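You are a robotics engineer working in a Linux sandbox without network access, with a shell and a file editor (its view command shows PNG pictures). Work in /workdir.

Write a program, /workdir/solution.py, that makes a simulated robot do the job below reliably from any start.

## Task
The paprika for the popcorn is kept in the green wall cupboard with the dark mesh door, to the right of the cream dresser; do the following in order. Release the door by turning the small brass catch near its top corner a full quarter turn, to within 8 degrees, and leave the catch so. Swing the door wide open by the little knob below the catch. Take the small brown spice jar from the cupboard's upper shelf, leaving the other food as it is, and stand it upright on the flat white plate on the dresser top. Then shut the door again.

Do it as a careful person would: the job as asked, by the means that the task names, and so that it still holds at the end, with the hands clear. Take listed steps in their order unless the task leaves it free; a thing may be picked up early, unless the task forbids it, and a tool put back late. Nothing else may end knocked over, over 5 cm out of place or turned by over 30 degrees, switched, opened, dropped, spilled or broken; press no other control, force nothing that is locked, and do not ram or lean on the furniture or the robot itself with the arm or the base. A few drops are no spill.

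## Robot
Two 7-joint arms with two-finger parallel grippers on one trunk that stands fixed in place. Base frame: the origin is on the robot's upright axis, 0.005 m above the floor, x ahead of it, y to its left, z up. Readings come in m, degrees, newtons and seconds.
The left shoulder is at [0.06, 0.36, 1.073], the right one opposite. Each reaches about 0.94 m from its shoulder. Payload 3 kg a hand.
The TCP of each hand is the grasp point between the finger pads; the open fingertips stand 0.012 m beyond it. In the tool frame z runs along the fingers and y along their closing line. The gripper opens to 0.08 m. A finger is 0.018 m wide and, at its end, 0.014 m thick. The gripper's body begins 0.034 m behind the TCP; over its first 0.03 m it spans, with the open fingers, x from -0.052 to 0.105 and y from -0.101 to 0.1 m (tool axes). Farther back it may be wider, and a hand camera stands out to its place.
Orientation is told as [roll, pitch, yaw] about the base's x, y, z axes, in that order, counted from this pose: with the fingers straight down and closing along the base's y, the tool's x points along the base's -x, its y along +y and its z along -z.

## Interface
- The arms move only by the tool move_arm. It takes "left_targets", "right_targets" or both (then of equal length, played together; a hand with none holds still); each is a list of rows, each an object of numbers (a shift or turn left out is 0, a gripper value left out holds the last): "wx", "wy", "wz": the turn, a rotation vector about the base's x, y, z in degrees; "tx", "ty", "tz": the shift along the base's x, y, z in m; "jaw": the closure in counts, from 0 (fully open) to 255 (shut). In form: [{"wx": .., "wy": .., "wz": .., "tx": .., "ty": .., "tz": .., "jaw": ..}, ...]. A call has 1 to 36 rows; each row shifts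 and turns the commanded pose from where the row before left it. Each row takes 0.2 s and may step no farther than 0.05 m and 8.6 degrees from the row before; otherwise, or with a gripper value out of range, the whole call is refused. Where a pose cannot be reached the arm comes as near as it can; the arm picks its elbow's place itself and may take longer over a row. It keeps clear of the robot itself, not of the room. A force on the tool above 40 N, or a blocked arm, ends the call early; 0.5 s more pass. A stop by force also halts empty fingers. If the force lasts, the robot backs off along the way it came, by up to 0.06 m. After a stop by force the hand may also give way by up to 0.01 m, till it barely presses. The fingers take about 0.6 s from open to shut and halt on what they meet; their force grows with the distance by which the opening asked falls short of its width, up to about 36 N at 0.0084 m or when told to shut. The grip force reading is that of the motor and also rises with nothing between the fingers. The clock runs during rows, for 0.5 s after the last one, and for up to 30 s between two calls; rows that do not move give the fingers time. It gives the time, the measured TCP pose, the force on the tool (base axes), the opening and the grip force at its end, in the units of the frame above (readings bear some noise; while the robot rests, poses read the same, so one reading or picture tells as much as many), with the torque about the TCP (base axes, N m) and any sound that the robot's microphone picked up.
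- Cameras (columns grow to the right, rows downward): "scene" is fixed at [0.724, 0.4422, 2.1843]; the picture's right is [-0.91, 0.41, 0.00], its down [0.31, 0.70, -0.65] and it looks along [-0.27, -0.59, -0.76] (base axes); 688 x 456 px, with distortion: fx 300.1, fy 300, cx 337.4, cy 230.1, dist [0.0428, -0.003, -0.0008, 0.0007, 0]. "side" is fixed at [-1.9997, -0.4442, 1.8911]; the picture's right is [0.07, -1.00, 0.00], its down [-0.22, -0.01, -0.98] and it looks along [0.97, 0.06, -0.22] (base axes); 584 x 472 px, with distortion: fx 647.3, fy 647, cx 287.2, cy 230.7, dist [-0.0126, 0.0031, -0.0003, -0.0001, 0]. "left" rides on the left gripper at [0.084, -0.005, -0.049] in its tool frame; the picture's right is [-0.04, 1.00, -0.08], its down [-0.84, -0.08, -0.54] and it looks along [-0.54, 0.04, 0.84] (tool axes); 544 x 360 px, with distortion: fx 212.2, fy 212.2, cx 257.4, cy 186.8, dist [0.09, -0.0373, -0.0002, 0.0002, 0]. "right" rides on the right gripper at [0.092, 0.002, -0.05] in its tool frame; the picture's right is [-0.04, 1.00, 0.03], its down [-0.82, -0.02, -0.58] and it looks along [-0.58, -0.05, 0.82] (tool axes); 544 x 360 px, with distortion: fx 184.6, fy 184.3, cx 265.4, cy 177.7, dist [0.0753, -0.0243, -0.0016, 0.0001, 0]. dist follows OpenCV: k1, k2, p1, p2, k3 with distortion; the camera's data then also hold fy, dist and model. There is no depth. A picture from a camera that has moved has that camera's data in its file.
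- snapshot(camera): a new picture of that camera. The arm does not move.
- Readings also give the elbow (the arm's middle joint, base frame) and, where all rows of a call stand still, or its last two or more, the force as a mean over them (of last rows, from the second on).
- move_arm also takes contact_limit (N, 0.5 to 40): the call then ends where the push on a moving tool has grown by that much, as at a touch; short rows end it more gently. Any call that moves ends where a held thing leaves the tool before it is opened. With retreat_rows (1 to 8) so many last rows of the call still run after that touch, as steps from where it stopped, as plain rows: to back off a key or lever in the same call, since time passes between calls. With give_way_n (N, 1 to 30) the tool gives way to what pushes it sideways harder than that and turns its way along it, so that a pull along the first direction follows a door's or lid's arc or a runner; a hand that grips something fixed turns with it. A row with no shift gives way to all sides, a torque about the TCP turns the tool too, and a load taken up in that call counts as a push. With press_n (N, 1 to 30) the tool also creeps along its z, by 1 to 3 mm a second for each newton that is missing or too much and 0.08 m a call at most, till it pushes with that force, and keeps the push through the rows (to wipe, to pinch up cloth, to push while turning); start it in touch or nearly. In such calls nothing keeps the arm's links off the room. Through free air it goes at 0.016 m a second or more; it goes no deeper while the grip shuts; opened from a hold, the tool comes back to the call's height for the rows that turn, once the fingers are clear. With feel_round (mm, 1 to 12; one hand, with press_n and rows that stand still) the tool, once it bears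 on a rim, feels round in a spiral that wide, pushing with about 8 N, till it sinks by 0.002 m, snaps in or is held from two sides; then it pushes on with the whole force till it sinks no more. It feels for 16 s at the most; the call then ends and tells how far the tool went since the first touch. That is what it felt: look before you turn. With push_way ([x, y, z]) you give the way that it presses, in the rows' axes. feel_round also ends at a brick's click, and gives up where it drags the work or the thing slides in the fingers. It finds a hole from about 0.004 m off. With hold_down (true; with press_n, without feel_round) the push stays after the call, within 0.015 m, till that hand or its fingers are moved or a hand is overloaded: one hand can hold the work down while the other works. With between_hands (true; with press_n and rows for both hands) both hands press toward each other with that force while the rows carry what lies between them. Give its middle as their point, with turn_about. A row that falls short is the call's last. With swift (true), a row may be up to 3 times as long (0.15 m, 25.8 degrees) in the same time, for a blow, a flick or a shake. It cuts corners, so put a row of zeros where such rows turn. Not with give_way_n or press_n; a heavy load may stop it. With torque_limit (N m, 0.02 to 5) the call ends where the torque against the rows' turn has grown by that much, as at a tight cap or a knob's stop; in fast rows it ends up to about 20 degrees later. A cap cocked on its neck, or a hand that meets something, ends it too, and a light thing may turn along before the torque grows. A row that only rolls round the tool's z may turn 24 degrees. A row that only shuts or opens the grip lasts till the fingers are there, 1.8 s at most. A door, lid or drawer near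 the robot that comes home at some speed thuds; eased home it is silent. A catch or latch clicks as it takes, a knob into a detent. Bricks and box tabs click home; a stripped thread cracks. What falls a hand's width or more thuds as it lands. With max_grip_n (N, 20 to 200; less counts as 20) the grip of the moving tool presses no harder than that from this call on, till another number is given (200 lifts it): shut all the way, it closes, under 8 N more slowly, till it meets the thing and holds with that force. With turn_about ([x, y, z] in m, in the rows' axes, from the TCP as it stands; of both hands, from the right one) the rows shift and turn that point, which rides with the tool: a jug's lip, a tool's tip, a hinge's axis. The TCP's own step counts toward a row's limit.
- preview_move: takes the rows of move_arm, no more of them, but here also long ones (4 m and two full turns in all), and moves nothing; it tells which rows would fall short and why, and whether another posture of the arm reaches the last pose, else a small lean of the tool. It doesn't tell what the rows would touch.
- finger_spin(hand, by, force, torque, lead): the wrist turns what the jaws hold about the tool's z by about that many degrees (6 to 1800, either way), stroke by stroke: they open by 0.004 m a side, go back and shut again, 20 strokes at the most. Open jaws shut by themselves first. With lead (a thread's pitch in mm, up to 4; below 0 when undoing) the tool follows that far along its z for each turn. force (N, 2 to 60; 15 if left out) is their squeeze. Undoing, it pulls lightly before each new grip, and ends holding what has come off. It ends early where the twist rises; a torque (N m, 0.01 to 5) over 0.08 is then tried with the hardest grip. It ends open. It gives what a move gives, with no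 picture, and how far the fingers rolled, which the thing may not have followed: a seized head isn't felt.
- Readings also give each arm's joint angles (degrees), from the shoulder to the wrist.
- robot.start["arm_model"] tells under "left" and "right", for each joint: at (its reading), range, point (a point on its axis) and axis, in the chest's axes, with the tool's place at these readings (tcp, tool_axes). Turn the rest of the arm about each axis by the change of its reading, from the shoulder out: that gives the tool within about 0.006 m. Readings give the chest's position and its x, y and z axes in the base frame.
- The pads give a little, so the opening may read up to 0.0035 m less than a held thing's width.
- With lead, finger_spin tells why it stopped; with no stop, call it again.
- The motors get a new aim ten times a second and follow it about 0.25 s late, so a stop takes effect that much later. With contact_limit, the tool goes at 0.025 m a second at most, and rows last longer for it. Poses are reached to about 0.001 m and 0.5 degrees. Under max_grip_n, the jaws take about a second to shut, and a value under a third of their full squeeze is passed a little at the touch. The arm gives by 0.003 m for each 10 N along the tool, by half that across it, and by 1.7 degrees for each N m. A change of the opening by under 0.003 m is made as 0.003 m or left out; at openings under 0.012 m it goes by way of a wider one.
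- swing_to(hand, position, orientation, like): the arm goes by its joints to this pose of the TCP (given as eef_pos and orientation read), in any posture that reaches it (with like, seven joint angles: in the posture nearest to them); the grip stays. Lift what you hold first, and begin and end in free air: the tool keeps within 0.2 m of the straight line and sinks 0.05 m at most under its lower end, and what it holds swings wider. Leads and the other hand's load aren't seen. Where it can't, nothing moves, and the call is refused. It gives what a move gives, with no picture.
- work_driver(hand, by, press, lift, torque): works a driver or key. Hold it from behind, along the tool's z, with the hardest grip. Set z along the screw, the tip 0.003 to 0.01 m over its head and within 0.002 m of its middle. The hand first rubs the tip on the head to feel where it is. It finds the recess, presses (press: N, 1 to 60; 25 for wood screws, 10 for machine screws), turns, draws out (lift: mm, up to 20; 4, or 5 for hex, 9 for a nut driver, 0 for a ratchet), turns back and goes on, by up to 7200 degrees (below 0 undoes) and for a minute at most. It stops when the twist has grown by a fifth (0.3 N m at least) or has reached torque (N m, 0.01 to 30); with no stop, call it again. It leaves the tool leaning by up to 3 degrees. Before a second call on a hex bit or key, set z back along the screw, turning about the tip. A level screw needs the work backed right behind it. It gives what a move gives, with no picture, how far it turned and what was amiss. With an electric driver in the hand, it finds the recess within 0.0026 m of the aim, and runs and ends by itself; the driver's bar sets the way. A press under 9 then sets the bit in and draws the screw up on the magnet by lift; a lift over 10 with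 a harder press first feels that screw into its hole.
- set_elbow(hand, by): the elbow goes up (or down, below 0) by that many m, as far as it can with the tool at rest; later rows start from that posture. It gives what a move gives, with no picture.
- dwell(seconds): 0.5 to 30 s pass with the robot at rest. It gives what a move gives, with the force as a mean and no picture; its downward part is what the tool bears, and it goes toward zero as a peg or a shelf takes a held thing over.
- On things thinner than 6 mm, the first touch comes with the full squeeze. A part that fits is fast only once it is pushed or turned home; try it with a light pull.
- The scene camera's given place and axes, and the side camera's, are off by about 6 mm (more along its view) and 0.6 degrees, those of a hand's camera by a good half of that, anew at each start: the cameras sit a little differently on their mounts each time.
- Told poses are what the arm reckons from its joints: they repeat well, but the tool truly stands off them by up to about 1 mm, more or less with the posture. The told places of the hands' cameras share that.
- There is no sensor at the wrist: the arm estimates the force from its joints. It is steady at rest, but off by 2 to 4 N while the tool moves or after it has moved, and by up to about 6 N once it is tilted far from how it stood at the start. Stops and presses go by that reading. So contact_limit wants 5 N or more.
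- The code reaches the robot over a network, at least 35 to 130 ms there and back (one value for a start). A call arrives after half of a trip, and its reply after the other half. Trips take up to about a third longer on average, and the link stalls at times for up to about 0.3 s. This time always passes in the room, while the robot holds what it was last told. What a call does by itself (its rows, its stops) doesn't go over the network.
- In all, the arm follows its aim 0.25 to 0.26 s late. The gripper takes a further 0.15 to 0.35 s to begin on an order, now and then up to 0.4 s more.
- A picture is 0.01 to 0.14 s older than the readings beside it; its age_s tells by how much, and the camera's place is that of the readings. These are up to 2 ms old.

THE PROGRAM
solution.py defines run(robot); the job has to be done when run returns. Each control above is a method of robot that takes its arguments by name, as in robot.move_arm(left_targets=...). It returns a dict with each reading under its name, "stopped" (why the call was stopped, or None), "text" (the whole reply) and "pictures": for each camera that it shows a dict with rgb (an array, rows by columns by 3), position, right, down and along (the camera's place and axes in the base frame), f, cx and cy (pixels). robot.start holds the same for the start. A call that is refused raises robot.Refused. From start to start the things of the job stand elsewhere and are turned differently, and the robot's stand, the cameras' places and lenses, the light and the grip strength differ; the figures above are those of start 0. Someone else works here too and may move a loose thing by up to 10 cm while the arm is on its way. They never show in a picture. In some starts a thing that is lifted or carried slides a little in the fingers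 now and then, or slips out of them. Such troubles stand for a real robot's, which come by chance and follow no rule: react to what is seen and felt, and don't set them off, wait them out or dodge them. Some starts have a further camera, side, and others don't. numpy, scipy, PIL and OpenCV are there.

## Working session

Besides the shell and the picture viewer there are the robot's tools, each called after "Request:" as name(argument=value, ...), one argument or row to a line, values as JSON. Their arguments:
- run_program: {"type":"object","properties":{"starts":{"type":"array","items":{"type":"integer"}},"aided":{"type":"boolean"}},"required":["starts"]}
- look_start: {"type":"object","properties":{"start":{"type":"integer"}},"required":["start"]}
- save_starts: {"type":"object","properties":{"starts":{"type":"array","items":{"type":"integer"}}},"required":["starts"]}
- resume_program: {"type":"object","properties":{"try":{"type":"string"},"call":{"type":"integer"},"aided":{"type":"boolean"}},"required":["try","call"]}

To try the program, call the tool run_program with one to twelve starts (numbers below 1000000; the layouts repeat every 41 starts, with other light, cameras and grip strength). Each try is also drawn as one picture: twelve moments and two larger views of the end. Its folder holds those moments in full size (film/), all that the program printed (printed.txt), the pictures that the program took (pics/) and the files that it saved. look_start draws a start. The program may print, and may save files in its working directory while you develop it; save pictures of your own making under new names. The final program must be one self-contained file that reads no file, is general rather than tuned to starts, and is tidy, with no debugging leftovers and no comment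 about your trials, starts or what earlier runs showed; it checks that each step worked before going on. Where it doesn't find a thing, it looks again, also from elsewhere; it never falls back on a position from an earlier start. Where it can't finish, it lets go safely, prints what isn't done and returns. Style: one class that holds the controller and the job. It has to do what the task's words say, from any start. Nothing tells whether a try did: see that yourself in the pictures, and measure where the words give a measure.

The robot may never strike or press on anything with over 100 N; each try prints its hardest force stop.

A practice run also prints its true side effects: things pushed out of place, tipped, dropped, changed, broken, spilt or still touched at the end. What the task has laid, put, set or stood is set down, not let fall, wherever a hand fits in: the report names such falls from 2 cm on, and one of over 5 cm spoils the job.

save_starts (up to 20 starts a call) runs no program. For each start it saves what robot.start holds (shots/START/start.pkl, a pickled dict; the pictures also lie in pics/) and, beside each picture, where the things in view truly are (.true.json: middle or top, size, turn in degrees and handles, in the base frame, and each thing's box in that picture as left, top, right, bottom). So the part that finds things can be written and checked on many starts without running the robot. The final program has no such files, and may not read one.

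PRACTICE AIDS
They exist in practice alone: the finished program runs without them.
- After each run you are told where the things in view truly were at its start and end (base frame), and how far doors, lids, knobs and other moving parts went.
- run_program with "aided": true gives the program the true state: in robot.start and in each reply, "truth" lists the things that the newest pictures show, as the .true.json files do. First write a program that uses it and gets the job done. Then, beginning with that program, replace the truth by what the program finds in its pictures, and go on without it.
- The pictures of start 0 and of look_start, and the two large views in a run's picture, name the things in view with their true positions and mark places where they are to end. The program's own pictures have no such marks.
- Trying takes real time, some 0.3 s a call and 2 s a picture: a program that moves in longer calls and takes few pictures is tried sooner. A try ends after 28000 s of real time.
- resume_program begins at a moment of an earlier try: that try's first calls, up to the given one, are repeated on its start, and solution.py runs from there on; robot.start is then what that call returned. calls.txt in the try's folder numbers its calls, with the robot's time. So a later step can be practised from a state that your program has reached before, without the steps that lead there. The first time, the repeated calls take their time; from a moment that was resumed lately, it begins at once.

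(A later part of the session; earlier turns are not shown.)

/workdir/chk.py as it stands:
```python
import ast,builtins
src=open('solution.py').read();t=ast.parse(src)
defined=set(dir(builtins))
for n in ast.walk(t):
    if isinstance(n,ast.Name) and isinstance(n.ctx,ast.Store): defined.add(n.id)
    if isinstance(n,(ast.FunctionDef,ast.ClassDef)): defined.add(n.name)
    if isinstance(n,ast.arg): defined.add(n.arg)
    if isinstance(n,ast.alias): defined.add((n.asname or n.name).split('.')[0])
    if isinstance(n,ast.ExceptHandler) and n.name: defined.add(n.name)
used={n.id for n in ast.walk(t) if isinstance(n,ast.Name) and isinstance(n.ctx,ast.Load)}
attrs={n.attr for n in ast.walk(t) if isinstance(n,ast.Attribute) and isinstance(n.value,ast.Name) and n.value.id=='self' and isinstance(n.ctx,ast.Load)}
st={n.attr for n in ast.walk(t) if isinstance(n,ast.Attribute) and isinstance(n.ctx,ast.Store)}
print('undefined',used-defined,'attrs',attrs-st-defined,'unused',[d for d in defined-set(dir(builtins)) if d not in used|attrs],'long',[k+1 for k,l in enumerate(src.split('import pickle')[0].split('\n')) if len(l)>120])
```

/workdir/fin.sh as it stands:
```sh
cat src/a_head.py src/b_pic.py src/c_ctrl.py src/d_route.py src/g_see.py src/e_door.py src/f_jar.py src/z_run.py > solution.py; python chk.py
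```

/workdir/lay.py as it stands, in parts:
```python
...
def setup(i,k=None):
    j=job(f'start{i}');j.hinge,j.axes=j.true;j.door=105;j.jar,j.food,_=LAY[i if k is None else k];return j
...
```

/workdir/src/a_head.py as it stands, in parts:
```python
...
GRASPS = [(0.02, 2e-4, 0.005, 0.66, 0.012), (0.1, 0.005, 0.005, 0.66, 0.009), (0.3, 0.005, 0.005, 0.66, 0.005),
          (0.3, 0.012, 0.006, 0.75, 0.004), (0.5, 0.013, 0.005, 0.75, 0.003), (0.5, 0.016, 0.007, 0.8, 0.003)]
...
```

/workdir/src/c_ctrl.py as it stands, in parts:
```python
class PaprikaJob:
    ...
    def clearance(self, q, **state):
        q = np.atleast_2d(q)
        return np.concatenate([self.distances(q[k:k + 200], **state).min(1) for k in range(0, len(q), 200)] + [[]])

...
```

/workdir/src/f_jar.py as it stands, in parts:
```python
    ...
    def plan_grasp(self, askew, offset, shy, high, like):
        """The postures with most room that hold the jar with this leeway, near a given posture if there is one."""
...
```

Request:
run_program(
  starts=[80,39],
  aided=true,
)

```text
start 80: the program ran to its end; ended at 404 s after 160 calls; force stops 0; side effects: none; picture: runs/075_start80/film.png
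truly, at the start (base frame, m): meat safe catch middle [0.655, -0.781, 1.494], turned to -0.0 degrees (shut 0.0, open 90.0); meat safe door middle [0.459, -0.798, 1.414], turned to 0.0 degrees (shut 0.0, open 105.0); spice jar middle [0.306, -0.937, 1.462], turned 46.0 degrees; enamel plate middle [0.698, 0.096, 0.864], turned -1.0 degrees; cheese wheel middle [0.351, -0.905, 1.248], turned 137.0 degrees; grater crank middle [0.728, 0.476, 0.942], turned to 0.0 degrees (shut 0.0, open 360.0); sandwich press lid middle [-0.067, -0.77, 0.937], turned to -0.0 degrees (shut 0.0, open 100.0)
truly, at the end (base frame, m): meat safe catch middle [0.67, -0.782, 1.509], turned to 90.0 degrees (shut 0.0, open 90.0); meat safe door middle [0.459, -0.798, 1.414], turned to -0.0 degrees (shut 0.0, open 105.0); spice jar middle [0.698, 0.096, 0.898], turned 163.0 degrees; enamel plate middle [0.698, 0.096, 0.864], turned -1.0 degrees; dry salami middle [0.536, -0.877, 1.444], turned -162.0 degrees; grater crank middle [0.728, 0.476, 0.942], turned to 0.0 degrees (shut 0.0, open 360.0); dry salami middle [0.546, -0.978, 1.444], turned 179.0 degrees; ham sandwich middle [0.571, -0.916, 1.227]; napkin ring drawer middle [0.959, -0.526, 1.31], slid to 0.0 (shut 0.0, open 0.122); tea ball drawer middle [0.957, -0.638, 1.31], slid to 0.0 (shut 0.0, open 0.122); cheese wheel middle [0.351, -0.905, 1.248], turned 137.0 degrees
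truly, parts that move: meat safe catch turns from 0 (shut) to 90 (open) degrees: -0 at the start, -0 to 90 on the way, 90 at the end; meat safe door turns from 0 (shut) to 105 (open) degrees: 0 at the start, 0 to 105 on the way, -0 at the end; grater crank turns from 0 (shut) to 360 (open) degrees: 0 at the start, 0 to 0 on the way, 0 at the end; sandwich press lid turns from 0 (shut) to 100 (open) degrees: -0 at the start, -0 to -0 on the way, -0 at the end; dial scale pan slides from 0 (shut) to 30 (open) mm: 0 at the start, 0 to 0 on the way, 0 at the end; tea ball drawer slides from 0 (shut) to 122 (open) mm: 0 at the start, 0 to 0 on the way, 0 at the end; napkin ring drawer slides from 0 (shut) to 122 (open) mm: 0 at the start, 0 to 0 on the way, 0 at the end; calendar weekday dial turns from 0 (shut) to 270 (open) degrees: 84 at the start, 84 to 84 on the way, 84 at the end

start 39: the program ran to its end; ended at 424 s after 191 calls; force stops 0; side effects: none; picture: runs/075_start39/film.png
truly, at the start (base frame, m): meat safe catch middle [0.655, -0.781, 1.494], turned to -0.0 degrees (shut 0.0, open 90.0); meat safe door middle [0.459, -0.798, 1.414], turned to 0.0 degrees (shut 0.0, open 105.0); spice jar middle [0.306, -0.937, 1.462], turned 46.0 degrees; enamel plate middle [0.698, 0.096, 0.864], turned -1.0 degrees; cheese wheel middle [0.351, -0.905, 1.248], turned 137.0 degrees; grater crank middle [0.728, 0.476, 0.942], turned to 0.0 degrees (shut 0.0, open 360.0); sandwich press lid middle [-0.067, -0.77, 0.937], turned to -0.0 degrees (shut 0.0, open 100.0)
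truly, at the end (base frame, m): meat safe catch middle [0.67, -0.782, 1.509], turned to 90.0 degrees (shut 0.0, open 90.0); meat safe door middle [0.459, -0.798, 1.414], turned to -0.0 degrees (shut 0.0, open 105.0); spice jar middle [0.695, 0.092, 0.898], turned 147.0 degrees; enamel plate middle [0.698, 0.096, 0.864], turned -1.0 degrees; dry salami middle [0.536, -0.877, 1.444], turned -162.0 degrees; ham sandwich middle [0.571, -0.916, 1.227]; dry salami middle [0.546, -0.978, 1.444], turned 179.0 degrees; grater crank middle [0.728, 0.476, 0.942], turned to 0.0 degrees (shut 0.0, open 360.0); napkin ring drawer middle [0.959, -0.526, 1.31], slid to 0.0 (shut 0.0, open 0.122); tea ball drawer middle [0.957, -0.638, 1.31], slid to 0.0 (shut 0.0, open 0.122); cheese wheel middle [0.351, -0.905, 1.248], turned 137.0 degrees
truly, parts that move: meat safe catch turns from 0 (shut) to 90 (open) degrees: -0 at the start, -0 to 90 on the way, 90 at the end; meat safe door turns from 0 (shut) to 105 (open) degrees: 0 at the start, 0 to 105 on the way, -0 at the end; grater crank turns from 0 (shut) to 360 (open) degrees: 0 at the start, 0 to 0 on the way, 0 at the end; sandwich press lid turns from 0 (shut) to 100 (open) degrees: -0 at the start, -0 to -0 on the way, -0 at the end; tea ball drawer slides from 0 (shut) to 122 (open) mm: 0 at the start, 0 to 0 on the way, 0 at the end; napkin ring drawer slides from 0 (shut) to 122 (open) mm: 0 at the start, 0 to 0 on the way, 0 at the end; calendar weekday dial turns from 0 (shut) to 270 (open) degrees: 84 at the start, 84 to 84 on the way, 84 at the end; calendar month dial turns from 0 (shut) to 308 (open) degrees: 291.1 at the start, 291.1 to 291.1 on the way, 291.1 at the end
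```

```bash
cd /workdir && grep -H "leant\|Not done" runs/075*/printed.txt | cut -c1-250; for s in 39 80; do echo $s; grep "plan_way_in\|spot_jar\|Not done" runs/075_start$s/printed.txt | cut -c1-40 | tr '\n' '|'; done
```

```text
39
spot_jar [ 0.0435 -0.1529  0.0212]|plan_way_in False|spot_jar [ 0.0461 -0.1519  0.0215]|plan_way_in 0.0019 [ 0.91   -0.4118  0.0|plan_way_in 0.0024 [ 0.9206 -0.3903  0.0|plan_way_in 0.0017 [ 0.909  -0.4137  0.0|spot_jar None|spot_jar [ 0.1115 -0.1672  0.0216]|plan_way_in 0.0173 [ 0.9076 -0.02   -0.4|plan_way_in 0.0173 [ 0.9076 -0.02   -0.4|plan_way_in 0.0175 [ 0.9081 -0.02   -0.4|plan_way_in 0.0186 [ 0.9119 -0.02   -0.4|spot_jar [0.4102 0.8834 0.0217]|80
spot_jar [ 0.0453 -0.1525  0.0217]|plan_way_in 0.0016 [ 0.9072 -0.4174  0.0|plan_way_in 0.0021 [ 0.92   -0.3919  0.0|plan_way_in False|spot_jar [ 0.0455 -0.1527  0.0215]|plan_way_in 0.0016 [ 0.9203 -0.3907  0.0|plan_way_in 0.0024 [ 0.919  -0.3941  0.0|plan_way_in 0.0016 [ 0.9191 -0.3932  0.0|plan_way_in 0.0016 [ 0.9055 -0.421   0.0|spot_jar [0.4129 0.8891 0.0217]|
```

```bash
cd /workdir && sh fin.sh && cp solution.py final_v6.py && rm -rf src_v6 && cp -r src src_v6
```

```text
undefined set() attrs set() unused ['_', 'run', '__init__'] long []
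```

Request:
run_program(
  starts=[81,82,83,84,85,86,91,93,95,96,98,102],
)

```text
start 81: the program ran to its end; ended at 458 s after 170 calls; force stops 0; side effects: none; picture: runs/076_start81/film.png
truly, at the start (base frame, m): meat safe catch middle [0.56, -0.839, 1.502], turned to -0.0 degrees (shut 0.0, open 90.0); meat safe door middle [0.364, -0.852, 1.421], turned to 0.0 degrees (shut 0.0, open 105.0); spice jar middle [0.213, -0.902, 1.467], turned 91.0 degrees; enamel plate middle [0.617, 0.037, 0.872], turned -2.0 degrees; grater crank middle [0.653, 0.416, 0.949], turned to 0.0 degrees (shut 0.0, open 360.0); lard pot middle [0.908, 0.452, 1.439], turned -92.0 degrees; lard pot lid middle [0.908, 0.452, 1.454], turned -92.0 degrees; cheese wheel middle [0.314, -1.024, 1.253], turned -147.0 degrees; sunflower oil bottle middle [0.923, 0.326, 1.558], turned -92.0 degrees; dry salami middle [0.475, -0.924, 1.45], turned 176.0 degrees
truly, at the end (base frame, m): meat safe catch middle [0.575, -0.84, 1.517], turned to 90.0 degrees (shut 0.0, open 90.0); meat safe door middle [0.364, -0.852, 1.421], turned to -0.0 degrees (shut 0.0, open 105.0); spice jar middle [0.618, 0.034, 0.903], turned -150.0 degrees; enamel plate middle [0.617, 0.037, 0.872], turned -2.0 degrees; dry salami middle [0.475, -0.924, 1.45], turned 176.0 degrees; grater crank middle [0.653, 0.416, 0.949], turned to 0.0 degrees (shut 0.0, open 360.0); lard pot middle [0.908, 0.452, 1.439], turned -92.0 degrees; lard pot lid middle [0.908, 0.452, 1.454], turned -92.0 degrees; dry salami middle [0.447, -1.027, 1.45], turned 178.0 degrees; ham sandwich middle [0.474, -0.973, 1.235]; sunflower oil bottle middle [0.923, 0.326, 1.558], turned -92.0 degrees; napkin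 ring drawer middle [0.868, -0.588, 1.318], slid to 0.0 (shut 0.0, open 0.122); tea ball drawer middle [0.864, -0.701, 1.318], slid to 0.0 (shut 0.0, open 0.122)
truly, parts that move: meat safe catch turns from 0 (shut) to 90 (open) degrees: -0 at the start, -0 to 90 on the way, 90 at the end; meat safe door turns from 0 (shut) to 105 (open) degrees: 0 at the start, 0 to 105 on the way, -0 at the end; grater crank turns from 0 (shut) to 360 (open) degrees: 0 at the start, 0 to 0 on the way, 0 at the end; dial scale pan slides from 0 (shut) to 30 (open) mm: 0 at the start, 0 to 0 on the way, 0 at the end; egg cup drawer slides from 0 (shut) to 122 (open) mm: 0 at the start, 0 to 0 on the way, 0 at the end; cake candle drawer slides from 0 (shut) to 122 (open) mm: 0 at the start, 0 to 0 on the way, 0 at the end; napkin ring drawer slides from 0 (shut) to 122 (open) mm: 0 at the start, 0 to 0 on the way, 0 at the end; biscuit drawer slides from 0 (shut) to 119 (open) mm: 0 at the start, 0 to 0 on the way, 0 at the end

start 82: the program ran to its end; ended at 309 s after 141 calls; force stops 0; side effects: none; picture: runs/076_start82/film.png
truly, at the start (base frame, m): meat safe catch middle [0.557, -0.83, 1.495], turned to -0.0 degrees (shut 0.0, open 90.0); meat safe door middle [0.36, -0.838, 1.415], turned to 0.0 degrees (shut 0.0, open 105.0); spice jar middle [0.334, -0.873, 1.464], turned -70.0 degrees; enamel plate middle [0.633, 0.046, 0.865], turned -3.0 degrees; cheese wheel middle [0.301, -0.924, 1.249], turned -172.0 degrees; grater crank middle [0.677, 0.424, 0.943], turned to 0.0 degrees (shut 0.0, open 360.0); lard pot middle [0.933, 0.453, 1.433], turned -93.0 degrees; lard pot lid middle [0.933, 0.453, 1.448], turned -93.0 degrees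; dry salami middle [0.464, -0.905, 1.445], turned 174.0 degrees; sunflower oil bottle middle [0.945, 0.327, 1.552], turned -93.0 degrees; ham sandwich middle [0.467, -0.961, 1.228]
truly, at the end (base frame, m): meat safe catch middle [0.572, -0.831, 1.511], turned to 90.0 degrees (shut 0.0, open 90.0); meat safe door middle [0.36, -0.838, 1.415], turned to -0.0 degrees (shut 0.0, open 105.0); spice jar middle [0.628, 0.049, 0.9], turned 9.0 degrees; enamel plate middle [0.633, 0.046, 0.865], turned -3.0 degrees; dry salami middle [0.464, -0.905, 1.445], turned 174.0 degrees; dry salami middle [0.467, -0.988, 1.445], turned 179.0 degrees; grater crank middle [0.677, 0.424, 0.943], turned to 0.0 degrees (shut 0.0, open 360.0); lard pot middle [0.933, 0.453, 1.433], turned -93.0 degrees; lard pot lid middle [0.933, 0.453, 1.448], turned -93.0 degrees; cheese wheel middle [0.301, -0.924, 1.249], turned -172.0 degrees; ham sandwich middle [0.467, -0.961, 1.228]; napkin ring drawer middle [0.87, -0.586, 1.311], slid to 0.0 (shut 0.0, open 0.122); sunflower oil bottle middle [0.945, 0.327, 1.552], turned -93.0 degrees; tea ball drawer middle [0.863, -0.698, 1.311], slid to 0.0 (shut 0.0, open 0.122); enamel mug middle [0.816, -0.363, 1.435], turned -179.0 degrees
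truly, parts that move: meat safe catch turns from 0 (shut) to 90 (open) degrees: -0 at the start, -0 to 90 on the way, 90 at the end; meat safe door turns from 0 (shut) to 105 (open) degrees: 0 at the start, 0 to 105 on the way, -0 at the end; grater crank turns from 0 (shut) to 360 (open) degrees: 0 at the start, 0 to 0 on the way, 0 at the end; dial scale pan slides from 0 (shut) to 30 (open) mm: 0 at the start, 0 to 0 on the way, 0 at the end; egg cup drawer slides from 0 (shut) to 122 (open) mm: 0 at the start, 0 to 0 on the way, 0 at the end; cake candle drawer slides from 0 (shut) to 122 (open) mm: 0 at the start, 0 to 0 on the way, 0 at the end; tea ball drawer slides from 0 (shut) to 122 (open) mm: 0 at the start, 0 to 0 on the way, 0 at the end; napkin ring drawer slides from 0 (shut) to 122 (open) mm: 0 at the start, 0 to 0 on the way, 0 at the end

start 83: the program ran to its end; ended at 376 s after 149 calls; force stops 0; side effects: none; picture: runs/076_start83/film.png
truly, at the start (base frame, m): meat safe catch middle [0.75, -0.761, 1.508], turned to -0.0 degrees (shut 0.0, open 90.0); meat safe door middle [0.557, -0.798, 1.428], turned to 0.0 degrees (shut 0.0, open 105.0); spice jar middle [0.446, -0.844, 1.477], turned -140.0 degrees; enamel plate middle [0.698, 0.116, 0.878], turned 5.0 degrees; cheese wheel middle [0.498, -0.979, 1.261], turned 171.0 degrees; grater crank middle [0.685, 0.497, 0.956], turned to 0.0 degrees (shut 0.0, open 360.0); sandwich press lid middle [0.032, -0.828, 0.951], turned to -0.0 degrees (shut 0.0, open 100.0); left shutter middle [0.089, -0.99, 1.658], turned to 166.0 degrees (shut 0.0, open 170.0); lard pot middle [0.935, 0.564, 1.446], turned -85.0 degrees; lard pot lid middle [0.935, 0.564, 1.461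], turned -85.0 degrees
truly, at the end (base frame, m): meat safe catch middle [0.766, -0.759, 1.523], turned to 90.0 degrees (shut 0.0, open 90.0); meat safe door middle [0.557, -0.798, 1.428], turned to -0.0 degrees (shut 0.0, open 105.0); spice jar middle [0.697, 0.121, 0.913], turned -36.0 degrees; enamel plate middle [0.698, 0.116, 0.878], turned 5.0 degrees; dry salami middle [0.661, -0.859, 1.456], turned 158.0 degrees; grater crank middle [0.685, 0.497, 0.956], turned to 0.0 degrees (shut 0.0, open 360.0); dry salami middle [0.642, -0.954, 1.456], turned -177.0 degrees; ham sandwich middle [0.681, -0.904, 1.241]; napkin ring drawer middle [1.025, -0.473, 1.324], slid to 0.0 (shut 0.0, open 0.122); tea ball drawer middle [1.035, -0.586, 1.324], slid to 0.0 (shut 0.0, open 0.122); lard pot middle [0.935, 0.564, 1.446], turned -85.0 degrees; lard pot lid middle [0.935, 0.564, 1.461], turned -85.0 degrees; enamel mug middle [0.977, -0.278, 1.448], turned -91.0 degrees; egg cup drawer middle [1.015, -0.361, 1.324], slid to 0.0 (shut 0.0, open 0.122)
truly, parts that move: meat safe catch turns from 0 (shut) to 90 (open) degrees: -0 at the start, -0 to 90 on the way, 90 at the end; meat safe door turns from 0 (shut) to 105 (open) degrees: 0 at the start, 0 to 105 on the way, -0 at the end; grater crank turns from 0 (shut) to 360 (open) degrees: 0 at the start, 0 to 0 on the way, 0 at the end; sandwich press lid turns from 0 (shut) to 100 (open) degrees: -0 at the start, -0 to -0 on the way, -0 at the end; left shutter turns from 0 (shut) to 170 (open) degrees: 166 at the start, 166 to 166 on the way, 166 at the end; tea ball drawer slides from 0 (shut) to 122 (open) mm: 0 at the start, 0 to 0 on the way, 0 at the end; napkin ring drawer slides from 0 (shut) to 122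 (open) mm: 0 at the start, 0 to 0 on the way, 0 at the end; egg cup drawer slides from 0 (shut) to 122 (open) mm: 0 at the start, 0 to 0 on the way, 0 at the end

start 84: the program ran to its end; ended at 438 s after 167 calls; force stops 0; side effects: none; picture: runs/076_start84/film.png
truly, at the start (base frame, m): meat safe catch middle [0.667, -0.707, 1.498], turned to -0.0 degrees (shut 0.0, open 90.0); meat safe door middle [0.474, -0.743, 1.417], turned to 0.0 degrees (shut 0.0, open 105.0); spice jar middle [0.34, -0.816, 1.466], turned -104.0 degrees; enamel plate middle [0.62, 0.17, 0.868], turned 5.0 degrees; dial scale pan middle [0.76, -0.39, 1.056], slid to 0.0 (shut 0.0, open 0.03); napkin ring drawer middle [0.943, -0.421, 1.314], slid to 0.0 (shut 0.0, open 0.122); cake candle drawer middle [0.925, -0.196, 1.314], slid to 0.0 (shut 0.0, open 0.122); mould drawer middle [0.898, 0.141, 1.314], slid to 0.0 (shut 0.0, open 0.122); enamel mug middle [0.892, -0.19, 1.438], turned -154.0 degrees; lard pot middle [0.86, 0.616, 1.435], turned -85.0 degrees; enamel mug middle [0.869, 0.11, 1.438], turned -135.0 degrees; grater crank middle [0.61, 0.551, 0.945], turned to 0.0 degrees (shut 0.0, open 360.0); sunflower oil bottle middle [0.89, 0.493, 1.554], turned -85.0 degrees; lard pot lid middle [0.86, 0.616, 1.451], turned -85.0 degrees; tea ball drawer middle [0.952, -0.534, 1.314], slid to 0.0 (shut 0.0, open 0.122); dial scale middle [0.761, -0.39, 0.938], turned -85.0 degrees
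truly, at the end (base frame, m): meat safe catch middle [0.682, -0.706, 1.513], turned to 90.0 degrees (shut 0.0, open 90.0); meat safe door middle [0.474, -0.743, 1.417], turned to 0.0 degrees (shut 0.0, open 105.0); spice jar middle [0.616, 0.172, 0.902], turned 31.0 degrees; enamel plate middle [0.62, 0.17, 0.868], turned 5.0 degrees; dry salami middle [0.549, -0.816, 1.447], turned 168.0 degrees; mould drawer middle [0.898, 0.141, 1.314], slid to 0.0 (shut 0.0, open 0.122); lard pot middle [0.86, 0.616, 1.435], turned -85.0 degrees; dry salami middle [0.578, -0.907, 1.447], turned -176.0 degrees; enamel mug middle [0.869, 0.11, 1.438], turned -135.0 degrees; grater crank middle [0.61, 0.551, 0.945], turned to 0.0 degrees (shut 0.0, open 360.0); sunflower oil bottle middle [0.89, 0.493, 1.554], turned -85.0 degrees; lard pot lid middle [0.86, 0.616, 1.451], turned -85.0 degrees; ham sandwich middle [0.597, -0.85, 1.231]; napkin ring drawer middle [0.943, -0.421, 1.314], slid to 0.0 (shut 0.0, open 0.122); tea ball drawer middle [0.952, -0.534, 1.314], slid to 0.0 (shut 0.0, open 0.122); bench light switch middle [0.985, 0.31, 1.201], turned to 30.0 degrees (shut -30.0, open 30.0)
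truly, parts that move: meat safe catch turns from 0 (shut) to 90 (open) degrees: -0 at the start, -0 to 90 on the way, 90 at the end; meat safe door turns from 0 (shut) to 105 (open) degrees: 0 at the start, 0 to 105 on the way, 0 at the end; dial scale pan slides from 0 (shut) to 30 (open) mm: 0 at the start, 0 to 0 on the way, 0 at the end; napkin ring drawer slides from 0 (shut) to 122 (open) mm: 0 at the start, 0 to 0 on the way, 0 at the end; cake candle drawer slides from 0 (shut) to 122 (open) mm: 0 at the start, 0 to 0 on the way, 0 at the end; mould drawer slides from 0 (shut) to 122 (open) mm: 0 at the start, 0 to 0 on the way, 0 at the end; grater crank turns from 0 (shut) to 360 (open) degrees: 0 at the start, 0 to 0 on the way, 0 at the end; tea ball drawer slides from 0 (shut) to 122 (open) mm: 0 at the start, 0 to 0 on the way, 0 at the end

start 85: the program ran to its end; ended at 249 s after 99 calls; force stops 0; side effects: none; picture: runs/076_start85/film.png
truly, at the start (base frame, m): meat safe catch middle [0.7, -0.809, 1.498], turned to -0.0 degrees (shut 0.0, open 90.0); meat safe door middle [0.505, -0.833, 1.418], turned to 0.0 degrees (shut 0.0, open 105.0); spice jar middle [0.467, -1.075, 1.465], turned 104.0 degrees; enamel plate middle [0.665, 0.092, 0.868], turned 180.0 degrees; cheese wheel middle [0.419, -0.96, 1.248], turned 170.0 degrees; grater crank middle [0.721, 0.45, 0.946], turned to 0.0 degrees (shut 0.0, open 360.0); dry salami middle [0.553, -0.914, 1.448], turned -161.0 degrees; sandwich press lid middle [-0.021, -0.828, 0.941], turned to -0.0 degrees (shut 0.0, open 100.0); left shutter middle [0.013, -0.967, 1.648], turned to 158.7 degrees (shut 0.0, open 170.0); lard pot middle [0.974, 0.5, 1.436],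 turned -89.0 degrees; lard pot lid middle [0.974, 0.5, 1.451], turned -89.0 degrees
truly, at the end (base frame, m): meat safe catch middle [0.716, -0.809, 1.514], turned to 90.0 degrees (shut 0.0, open 90.0); meat safe door middle [0.505, -0.833, 1.418], turned to -0.0 degrees (shut 0.0, open 105.0); spice jar middle [0.467, -1.075, 1.465], turned 104.0 degrees; enamel plate middle [0.665, 0.092, 0.868], turned 180.0 degrees; dry salami middle [0.553, -0.914, 1.448], turned -161.0 degrees; dry salami middle [0.611, -0.986, 1.448], turned -173.0 degrees; grater crank middle [0.721, 0.45, 0.946], turned to 0.0 degrees (shut 0.0, open 360.0); ham sandwich middle [0.622, -0.947, 1.231]; napkin ring drawer middle [0.994, -0.541, 1.314], slid to 0.0 (shut 0.0, open 0.122); tea ball drawer middle [0.996, -0.654, 1.314], slid to 0.0 (shut 0.0, open 0.122); lard pot middle [0.974, 0.5, 1.436], turned -89.0 degrees; lard pot lid middle [0.974, 0.5, 1.451], turned -89.0 degrees
truly, parts that move: meat safe catch turns from 0 (shut) to 90 (open) degrees: -0 at the start, -0 to 90 on the way, 90 at the end; meat safe door turns from 0 (shut) to 105 (open) degrees: 0 at the start, 0 to 105 on the way, -0 at the end; grater crank turns from 0 (shut) to 360 (open) degrees: 0 at the start, 0 to 0 on the way, 0 at the end; sandwich press lid turns from 0 (shut) to 100 (open) degrees: -0 at the start, -0 to -0 on the way, -0 at the end; left shutter turns from 0 (shut) to 170 (open) degrees: 158.7 at the start, 158.7 to 158.7 on the way, 158.7 at the end; tea ball drawer slides from 0 (shut) to 122 (open) mm: 0 at the start, 0 to 0 on the way, 0 at the end; napkin ring drawer slides from 0 (shut) to 122 (open) mm: 0 at the start, 0 to 0 on the way, 0 at the end; calendar weekday dial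 turns from 0 (shut) to 270 (open) degrees: 130.7 at the start, 130.7 to 130.7 on the way, 130.7 at the end
Not done: stand the jar on the plate (the arm can't reach the jar without touching the cupboard).

start 86: the program ran to its end; ended at 398 s after 159 calls; force stops 0; side effects: none; picture: runs/076_start86/film.png
truly, at the start (base frame, m): meat safe catch middle [0.612, -0.878, 1.493], turned to -0.0 degrees (shut 0.0, open 90.0); meat safe door middle [0.415, -0.885, 1.412], turned to 0.0 degrees (shut 0.0, open 105.0); spice jar middle [0.358, -0.961, 1.459], turned 2.0 degrees; enamel plate middle [0.697, -0.003, 0.863], turned -4.0 degrees; cheese wheel middle [0.354, -1.078, 1.245], turned 178.0 degrees; grater crank middle [0.744, 0.374, 0.94], turned to 0.0 degrees (shut 0.0, open 360.0); dry salami middle [0.52, -0.973, 1.441], turned 156.0 degrees; ham sandwich middle [0.521, -1.008, 1.226]; dry salami middle [0.474, -1.046, 1.441], turned 174.0 degrees
truly, at the end (base frame, m): meat safe catch middle [0.627, -0.879, 1.508], turned to 90.0 degrees (shut 0.0, open 90.0); meat safe door middle [0.415, -0.885, 1.412], turned to -0.0 degrees (shut 0.0, open 105.0); spice jar middle [0.696, 0.001, 0.895], turned 66.0 degrees; enamel plate middle [0.697, -0.003, 0.863], turned -4.0 degrees; dry salami middle [0.52, -0.973, 1.441], turned 156.0 degrees; dry salami middle [0.473, -1.046, 1.441], turned 174.0 degrees; grater crank middle [0.744, 0.374, 0.94], turned to 0.0 degrees (shut 0.0, open 360.0); ham sandwich middle [0.521, -1.008, 1.226]; napkin ring drawer middle [0.928, -0.637, 1.309], slid to 0.0 (shut 0.0, open 0.122); tea ball drawer middle [0.92, -0.749, 1.309], slid to 0.0 (shut 0.0, open 0.122)
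truly, parts that move: meat safe catch turns from 0 (shut) to 90 (open) degrees: -0 at the start, -0 to 90 on the way, 90 at the end; meat safe door turns from 0 (shut) to 105 (open) degrees: 0 at the start, 0 to 105 on the way, -0 at the end; grater crank turns from 0 (shut) to 360 (open) degrees: 0 at the start, 0 to 0 on the way, 0 at the end; tea ball drawer slides from 0 (shut) to 122 (open) mm: 0 at the start, 0 to 0 on the way, 0 at the end; napkin ring drawer slides from 0 (shut) to 122 (open) mm: 0 at the start, 0 to 0 on the way, 0 at the end; calendar weekday dial turns from 0 (shut) to 270 (open) degrees: 136.8 at the start, 136.8 to 136.8 on the way, 136.8 at the end; dial scale pan slides from 0 (shut) to 30 (open) mm: 0 at the start, 0 to 0 on the way, 0 at the end; toothpick drawer slides from 0 (shut) to 122 (open) mm: 0 at the start, 0 to 0 on the way, 0 at the end

start 91: the program ran to its end; ended at 259 s after 107 calls; force stops 0; side effects: none; picture: runs/076_start91/film.png
truly, at the start (base frame, m): meat safe catch middle [0.75, -0.701, 1.491], turned to -0.0 degrees (shut 0.0, open 90.0); meat safe door middle [0.558, -0.745, 1.411], turned to 0.0 degrees (shut 0.0, open 105.0); spice jar middle [0.54, -0.983, 1.455], turned 93.0 degrees; enamel plate middle [0.672, 0.174, 0.861], turned 7.0 degrees; cheese wheel middle [0.477, -0.869, 1.242], turned 150.0 degrees; sandwich press lid middle [0.034, -0.789, 0.934], turned to -0.0 degrees (shut 0.0, open 100.0); grater crank middle [0.649, 0.553, 0.939], turned to 0.0 degrees (shut 0.0, open 360.0); mould drawer middle [0.951, 0.154, 1.307], slid to 0.0 (shut 0.0, open 0.122); left shutter middle [0.081, -0.924, 1.641], turned to 158.6 degrees (shut 0.0, open 170.0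); enamel mug middle [0.923, 0.122, 1.431], turned -133.0 degrees
truly, at the end (base frame, m): meat safe catch middle [0.766, -0.7, 1.506], turned to 90.0 degrees (shut 0.0, open 90.0); meat safe door middle [0.558, -0.745, 1.411], turned to -0.0 degrees (shut 0.0, open 105.0); spice jar middle [0.54, -0.983, 1.455], turned 93.0 degrees; enamel plate middle [0.672, 0.174, 0.861], turned 7.0 degrees; dry salami middle [0.621, -0.84, 1.44], turned -168.0 degrees; dry salami middle [0.669, -0.911, 1.44], turned -173.0 degrees; ham sandwich middle [0.685, -0.847, 1.224]; grater crank middle [0.649, 0.553, 0.939], turned to 0.0 degrees (shut 0.0, open 360.0); napkin ring drawer middle [1.016, -0.406, 1.307], slid to 0.0 (shut 0.0, open 0.122); tea ball drawer middle [1.029, -0.518, 1.307], slid to 0.0 (shut 0.0, open 0.122); mould drawer middle [0.951, 0.154, 1.307], slid to 0.0 (shut 0.0, open 0.122); enamel mug middle [0.923, 0.122, 1.431], turned -133.0 degrees; cheese wheel middle [0.477, -0.869, 1.242], turned 150.0 degrees
truly, parts that move: meat safe catch turns from 0 (shut) to 90 (open) degrees: -0 at the start, -0 to 90 on the way, 90 at the end; meat safe door turns from 0 (shut) to 105 (open) degrees: 0 at the start, 0 to 105 on the way, -0 at the end; sandwich press lid turns from 0 (shut) to 100 (open) degrees: -0 at the start, -0 to -0 on the way, -0 at the end; grater crank turns from 0 (shut) to 360 (open) degrees: 0 at the start, 0 to 0 on the way, 0 at the end; mould drawer slides from 0 (shut) to 122 (open) mm: 0 at the start, 0 to 0 on the way, 0 at the end; left shutter turns from 0 (shut) to 170 (open) degrees: 158.6 at the start, 158.6 to 158.6 on the way, 158.6 at the end; tea ball drawer slides from 0 (shut) to 122 (open) mm: 0 at the start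, 0 to 0 on the way, 0 at the end; napkin ring drawer slides from 0 (shut) to 122 (open) mm: 0 at the start, 0 to 0 on the way, 0 at the end
Not done: stand the jar on the plate (the arm can't reach the jar without touching the cupboard).

start 93: the program ran to its end; ended at 296 s after 130 calls; force stops 0; side effects: none; picture: runs/076_start93/film.png
truly, at the start (base frame, m): meat safe catch middle [0.714, -0.732, 1.507], turned to -0.0 degrees (shut 0.0, open 90.0); meat safe door middle [0.52, -0.769, 1.426], turned to 0.0 degrees (shut 0.0, open 105.0); spice jar middle [0.475, -0.821, 1.476], turned 1.0 degrees; enamel plate middle [0.663, 0.145, 0.877], turned 5.0 degrees; cheese wheel middle [0.435, -0.874, 1.261], turned 168.0 degrees; grater crank middle [0.652, 0.526, 0.954], turned to 0.0 degrees (shut 0.0, open 360.0); sandwich press lid middle [-0.005, -0.797, 0.95], turned to -0.0 degrees (shut 0.0, open 100.0); lard pot middle [0.902, 0.592, 1.444], turned -85.0 degrees; lard pot lid middle [0.902, 0.592, 1.46], turned -85.0 degrees; sunflower oil bottle middle [0.932, 0.469, 1.563], turned -85.0 degrees; mould drawer middle [0.942, 0.117, 1.323], slid to 0.0 (shut 0.0, open 0.122)
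truly, at the end (base frame, m): meat safe catch middle [0.729, -0.731, 1.522], turned to 90.0 degrees (shut 0.0, open 90.0); meat safe door middle [0.52, -0.769, 1.426], turned to -0.0 degrees (shut 0.0, open 105.0); spice jar middle [0.661, 0.149, 0.912], turned 74.0 degrees; enamel plate middle [0.663, 0.145, 0.877], turned 5.0 degrees; dry salami middle [0.637, -0.848, 1.456], turned -160.0 degrees; grater crank middle [0.652, 0.526, 0.954], turned to 0.0 degrees (shut 0.0, open 360.0); dry salami middle [0.659, -0.937, 1.456], turned 179.0 degrees; ham sandwich middle [0.644, -0.875, 1.24]; lard pot middle [0.902, 0.592, 1.444], turned -85.0 degrees; tea ball drawer middle [0.998, -0.558, 1.323], slid to 0.0 (shut 0.0, open 0.122); lard pot lid middle [0.902, 0.592, 1.46], turned -85.0 degrees; cheese wheel middle [0.435, -0.874, 1.261], turned 168.0 degrees; sunflower oil bottle middle [0.932, 0.469, 1.563], turned -85.0 degrees; mould drawer middle [0.942, 0.117, 1.323], slid to 0.0 (shut 0.0, open 0.122)
truly, parts that move: meat safe catch turns from 0 (shut) to 90 (open) degrees: -0 at the start, -0 to 90 on the way, 90 at the end; meat safe door turns from 0 (shut) to 105 (open) degrees: 0 at the start, 0 to 105 on the way, -0 at the end; grater crank turns from 0 (shut) to 360 (open) degrees: 0 at the start, 0 to 0 on the way, 0 at the end; sandwich press lid turns from 0 (shut) to 100 (open) degrees: -0 at the start, -0 to -0 on the way, -0 at the end; mould drawer slides from 0 (shut) to 122 (open) mm: 0 at the start, 0 to 0 on the way, 0 at the end; tea ball drawer slides from 0 (shut) to 122 (open) mm: 0 at the start, 0 to 0 on the way, 0 at the end; napkin ring drawer slides from 0 (shut) to 122 (open) mm: 0 at the start, 0 to 0 on the way, 0 at the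 end; calendar weekday dial turns from 0 (shut) to 270 (open) degrees: 210.5 at the start, 210.5 to 210.5 on the way, 210.5 at the end

start 95: the program ran to its end; ended at 312 s after 117 calls; force stops 0; side effects: none; picture: runs/076_start95/film.png
truly, at the start (base frame, m): meat safe catch middle [0.765, -0.735, 1.507], turned to -0.0 degrees (shut 0.0, open 90.0); meat safe door middle [0.573, -0.777, 1.426], turned to 0.0 degrees (shut 0.0, open 105.0); spice jar middle [0.451, -0.957, 1.476], turned -19.0 degrees; enamel plate middle [0.693, 0.14, 0.877], turned 6.0 degrees; grater crank middle [0.672, 0.52, 0.954], turned to 0.0 degrees (shut 0.0, open 360.0); sandwich press lid middle [0.049, -0.819, 0.95], turned to -0.0 degrees (shut 0.0, open 100.0); lard pot middle [0.92, 0.593, 1.444], turned -84.0 degrees; lard pot lid middle [0.92, 0.593, 1.46], turned -84.0 degrees; left shutter middle [0.066, -0.917, 1.657], turned to 146.9 degrees (shut 0.0, open 170.0)
truly, at the end (base frame, m): meat safe catch middle [0.781, -0.734, 1.522], turned to 90.0 degrees (shut 0.0, open 90.0); meat safe door middle [0.573, -0.777, 1.426], turned to -0.0 degrees (shut 0.0, open 105.0); spice jar middle [0.451, -0.957, 1.476], turned -19.0 degrees; enamel plate middle [0.693, 0.14, 0.877], turned 6.0 degrees; dry salami middle [0.705, -0.848, 1.456], turned 166.0 degrees; grater crank middle [0.672, 0.52, 0.954], turned to 0.0 degrees (shut 0.0, open 360.0); dry salami middle [0.682, -0.938, 1.456], turned -174.0 degrees; ham sandwich middle [0.7, -0.88, 1.24]; napkin ring drawer middle [1.033, -0.442, 1.323], slid to 0.0 (shut 0.0, open 0.122); tea ball drawer middle [1.046, -0.554, 1.323], slid to 0.0 (shut 0.0, open 0.122); lard pot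 middle [0.92, 0.593, 1.444], turned -84.0 degrees; lard pot lid middle [0.92, 0.593, 1.46], turned -84.0 degrees
truly, parts that move: meat safe catch turns from 0 (shut) to 90 (open) degrees: -0 at the start, -0 to 90 on the way, 90 at the end; meat safe door turns from 0 (shut) to 105 (open) degrees: 0 at the start, 0 to 105 on the way, -0 at the end; grater crank turns from 0 (shut) to 360 (open) degrees: 0 at the start, 0 to 0 on the way, 0 at the end; sandwich press lid turns from 0 (shut) to 100 (open) degrees: -0 at the start, -0 to -0 on the way, -0 at the end; left shutter turns from 0 (shut) to 170 (open) degrees: 146.9 at the start, 146.9 to 146.9 on the way, 146.9 at the end; tea ball drawer slides from 0 (shut) to 122 (open) mm: 0 at the start, 0 to 0 on the way, 0 at the end; napkin ring drawer slides from 0 (shut) to 122 (open) mm: 0 at the start, 0 to 0 on the way, 0 at the end; cake candle drawer slides from 0 (shut) to 122 (open) mm: 0 at the start, 0 to 0 on the way, 0 at the end
Not done: stand the jar on the plate (the arm can't reach the jar without touching the cupboard).

start 96: the program ran to its end; ended at 401 s after 164 calls; force stops 0; side effects: none; picture: runs/076_start96/film.png
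truly, at the start (base frame, m): meat safe catch middle [0.586, -0.813, 1.506], turned to -0.0 degrees (shut 0.0, open 90.0); meat safe door middle [0.389, -0.821, 1.425], turned to 0.0 degrees (shut 0.0, open 105.0); spice jar middle [0.303, -0.871, 1.474], turned -154.0 degrees; enamel plate middle [0.665, 0.062, 0.876], turned -4.0 degrees; cheese wheel middle [0.345, -0.91, 1.256], turned -150.0 degrees; grater crank middle [0.709, 0.44, 0.953], turned to 0.0 degrees (shut 0.0, open 360.0); dry salami middle [0.482, -0.901, 1.455], turned 148.0 degrees
truly, at the end (base frame, m): meat safe catch middle [0.601, -0.814, 1.521], turned to 90.0 degrees (shut 0.0, open 90.0); meat safe door middle [0.389, -0.821, 1.425], turned to -0.0 degrees (shut 0.0, open 105.0); spice jar middle [0.665, 0.07, 0.91], turned -35.0 degrees; enamel plate middle [0.665, 0.062, 0.876], turned -4.0 degrees; dry salami middle [0.482, -0.901, 1.455], turned 148.0 degrees; grater crank middle [0.709, 0.44, 0.953], turned to 0.0 degrees (shut 0.0, open 360.0); dry salami middle [0.476, -0.99, 1.455], turned 163.0 degrees; cheese wheel middle [0.345, -0.91, 1.256], turned -150.0 degrees; ham sandwich middle [0.496, -0.944, 1.239]; napkin ring drawer middle [0.9, -0.569, 1.322], slid to 0.0 (shut 0.0, open 0.122); tea ball drawer middle [0.893, -0.682, 1.322], slid to 0.0 (shut 0.0, open 0.122)
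truly, parts that move: meat safe catch turns from 0 (shut) to 90 (open) degrees: -0 at the start, -0 to 90 on the way, 90 at the end; meat safe door turns from 0 (shut) to 105 (open) degrees: 0 at the start, 0 to 105 on the way, -0 at the end; grater crank turns from 0 (shut) to 360 (open) degrees: 0 at the start, 0 to 0 on the way, 0 at the end; dial scale pan slides from 0 (shut) to 30 (open) mm: 0 at the start, 0 to 0 on the way, 0 at the end; toothpick drawer slides from 0 (shut) to 122 (open) mm: 0 at the start, 0 to 0 on the way, 0 at the end; cake candle drawer slides from 0 (shut) to 122 (open) mm: -0 at the start, -0 to -0 on the way, -0 at the end; piping drawer slides from 0 (shut) to 122 (open) mm: 0 at the start, 0 to 0 on the way, 0 at the end; egg cup drawer slides from 0 (shut) to 122 (open) mm: 0 at the start, 0 to 0 on the way, 0 at the end

start 98: the program ran to its end; ended at 375 s after 145 calls; force stops 0; side effects: none; picture: runs/076_start98/film.png
truly, at the start (base frame, m): meat safe catch middle [0.652, -0.8, 1.502], turned to -0.0 degrees (shut 0.0, open 90.0); meat safe door middle [0.456, -0.822, 1.421], turned to 0.0 degrees (shut 0.0, open 105.0); spice jar middle [0.371, -0.899, 1.47], turned -177.0 degrees; enamel plate middle [0.667, 0.079, 0.872], turned 1.0 degrees; cheese wheel middle [0.367, -1.003, 1.252], turned 133.0 degrees; grater crank middle [0.684, 0.459, 0.949], turned to 0.0 degrees (shut 0.0, open 360.0); lard pot middle [0.937, 0.506, 1.439], turned -89.0 degrees; lard pot lid middle [0.937, 0.506, 1.455], turned -89.0 degrees; ham sandwich middle [0.572, -0.937, 1.235]; dry salami middle [0.58, -0.887, 1.451], turned -165.0 degrees; sunflower oil bottle middle [0.959, 0.382, 1.558], turned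 -89.0 degrees; sandwich press lid middle [-0.07, -0.811, 0.945], turned to -0.0 degrees (shut 0.0, open 100.0)
truly, at the end (base frame, m): meat safe catch middle [0.667, -0.8, 1.517], turned to 90.0 degrees (shut 0.0, open 90.0); meat safe door middle [0.456, -0.822, 1.421], turned to 0.0 degrees (shut 0.0, open 105.0); spice jar middle [0.667, 0.079, 0.907], turned -50.0 degrees; enamel plate middle [0.667, 0.079, 0.872], turned 1.0 degrees; dry salami middle [0.58, -0.887, 1.451], turned -165.0 degrees; grater crank middle [0.684, 0.459, 0.949], turned to 0.0 degrees (shut 0.0, open 360.0); dry salami middle [0.549, -0.993, 1.451], turned -180.0 degrees; ham sandwich middle [0.572, -0.937, 1.235]; lard pot middle [0.937, 0.506, 1.439], turned -89.0 degrees; lard pot lid middle [0.937, 0.506, 1.455], turned -89.0 degrees; napkin ring drawer middle [0.948, -0.534, 1.318], slid to 0.0 (shut 0.0, open 0.122); tea ball drawer middle [0.949, -0.647, 1.318], slid to 0.0 (shut 0.0, open 0.122); sunflower oil bottle middle [0.959, 0.382, 1.558], turned -89.0 degrees
truly, parts that move: meat safe catch turns from 0 (shut) to 90 (open) degrees: -0 at the start, -0 to 90 on the way, 90 at the end; meat safe door turns from 0 (shut) to 105 (open) degrees: 0 at the start, 0 to 105 on the way, 0 at the end; grater crank turns from 0 (shut) to 360 (open) degrees: 0 at the start, 0 to 0 on the way, 0 at the end; sandwich press lid turns from 0 (shut) to 100 (open) degrees: -0 at the start, -0 to -0 on the way, -0 at the end; dial scale pan slides from 0 (shut) to 30 (open) mm: 0 at the start, 0 to 0 on the way, 0 at the end; tea ball drawer slides from 0 (shut) to 122 (open) mm: 0 at the start, 0 to 0 on the way, 0 at the end; napkin ring drawer slides from 0 (shut) to 122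 (open) mm: 0 at the start, 0 to 0 on the way, 0 at the end; calendar weekday dial turns from 0 (shut) to 270 (open) degrees: 211.2 at the start, 211.2 to 211.2 on the way, 211.2 at the end

start 102: the program ran to its end; ended at 409 s after 157 calls; force stops 0; side effects: none; picture: runs/076_start102/film.png
truly, at the start (base frame, m): meat safe catch middle [0.561, -0.86, 1.508], turned to -0.0 degrees (shut 0.0, open 90.0); meat safe door middle [0.365, -0.874, 1.427], turned to 0.0 degrees (shut 0.0, open 105.0); spice jar middle [0.295, -0.934, 1.475], turned -99.0 degrees; enamel plate middle [0.616, 0.017, 0.878], turned -2.0 degrees; grater crank middle [0.651, 0.396, 0.955], turned to 0.0 degrees (shut 0.0, open 360.0); lard pot middle [0.906, 0.432, 1.445], turned -92.0 degrees; lard pot lid middle [0.906, 0.432, 1.461], turned -92.0 degrees; cheese wheel middle [0.309, -0.998, 1.262], turned 128.0 degrees; sunflower oil bottle middle [0.922, 0.306, 1.564], turned -92.0 degrees; biscuit drawer middle [0.913, 0.625, 1.331], slid to 0.0 (shut 0.0, open 0.121); dry salami middle [0.44, -0.959, 1.458], turned 152.0 degrees
truly, at the end (base frame, m): meat safe catch middle [0.577, -0.861, 1.523], turned to 90.0 degrees (shut 0.0, open 90.0); meat safe door middle [0.365, -0.874, 1.427], turned to -0.0 degrees (shut 0.0, open 105.0); spice jar middle [0.615, 0.022, 0.911], turned -18.0 degrees; enamel plate middle [0.616, 0.017, 0.878], turned -2.0 degrees; dry salami middle [0.44, -0.959, 1.458], turned 152.0 degrees; grater crank middle [0.651, 0.396, 0.955], turned to 0.0 degrees (shut 0.0, open 360.0); lard pot middle [0.906, 0.432, 1.445], turned -92.0 degrees; lard pot lid middle [0.906, 0.432, 1.461], turned -92.0 degrees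; dry salami middle [0.448, -1.055, 1.458], turned 178.0 degrees; ham sandwich middle [0.475, -0.994, 1.241]; sunflower oil bottle middle [0.922, 0.306, 1.564], turned -92.0 degrees; cheese wheel middle [0.309, -0.998, 1.262], turned 128.0 degrees; biscuit drawer middle [0.913, 0.625, 1.331], slid to 0.0 (shut 0.0, open 0.121); napkin ring drawer middle [0.869, -0.608, 1.324], slid to 0.0 (shut 0.0, open 0.122); tea ball drawer middle [0.865, -0.721, 1.324], slid to 0.0 (shut 0.0, open 0.122)
truly, parts that move: meat safe catch turns from 0 (shut) to 90 (open) degrees: -0 at the start, -0 to 90 on the way, 90 at the end; meat safe door turns from 0 (shut) to 105 (open) degrees: 0 at the start, 0 to 105 on the way, -0 at the end; grater crank turns from 0 (shut) to 360 (open) degrees: 0 at the start, 0 to 0 on the way, 0 at the end; biscuit drawer slides from 0 (shut) to 121 (open) mm: 0 at the start, 0 to 0 on the way, 0 at the end; dial scale pan slides from 0 (shut) to 30 (open) mm: 0 at the start, 0 to 0 on the way, 0 at the end; egg cup drawer slides from 0 (shut) to 122 (open) mm: 0 at the start, 0 to 0 on the way, 0 at the end; cake candle drawer slides from 0 (shut) to 122 (open) mm: 0 at the start, 0 to 0 on the way, 0 at the end; tea ball drawer slides from 0 (shut) to 122 (open) mm: 0 at the start, 0 to 0 on the way, 0 at the end
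```

```bash
cd /workdir && export OMP_NUM_THREADS=1 OPENBLAS_NUM_THREADS=1 && cat > q59.py <<'E'
from lay import *
def best(j,lee=GRASPS[-1][:4],n=2):
    g=sum([j.plan_grasp(*lee,None)[:4] for _ in range(n)],[]);c=j.clearance(np.array(g));k=c.argmax();return (c[k]*1000).round(1).item(),np.degrees(g[k]).round().tolist()
for i in 13,9:
    j=setup(i);print(i,'as is',best(j))
    j.food=np.ones_like(j.food);print(' no food',best(j))
    print(' no food, askew .7',best(j,(.7,.016,.008,.85)))
    print(' no food, askew 1',best(j,(.95,.016,.008,.85)))
E
python q59.py
```

```text
13 as is (-4.0, [-2.0, 66.0, -112.0, 64.0, 14.0, 48.0, -152.0])
 no food (-4.1, [-2.0, 66.0, -112.0, 64.0, 14.0, 49.0, -152.0])
 no food, askew .7 (-3.5, [-2.0, 66.0, -112.0, 64.0, 14.0, 49.0, -152.0])
 no food, askew 1 (-3.5, [-2.0, 66.0, -112.0, 64.0, 14.0, 49.0, -152.0])
9 as is (-11.1, [-12.0, 72.0, -126.0, 62.0, 99.0, 64.0, -163.0])
 no food (-11.1, [-12.0, 72.0, -126.0, 62.0, 99.0, 59.0, -156.0])
 no food, askew .7 (-9.9, [-11.0, 72.0, -125.0, 61.0, 91.0, 63.0, -157.0])
 no food, askew 1 (-12.4, [-12.0, 72.0, -126.0, 62.0, 111.0, 64.0, -187.0])
```

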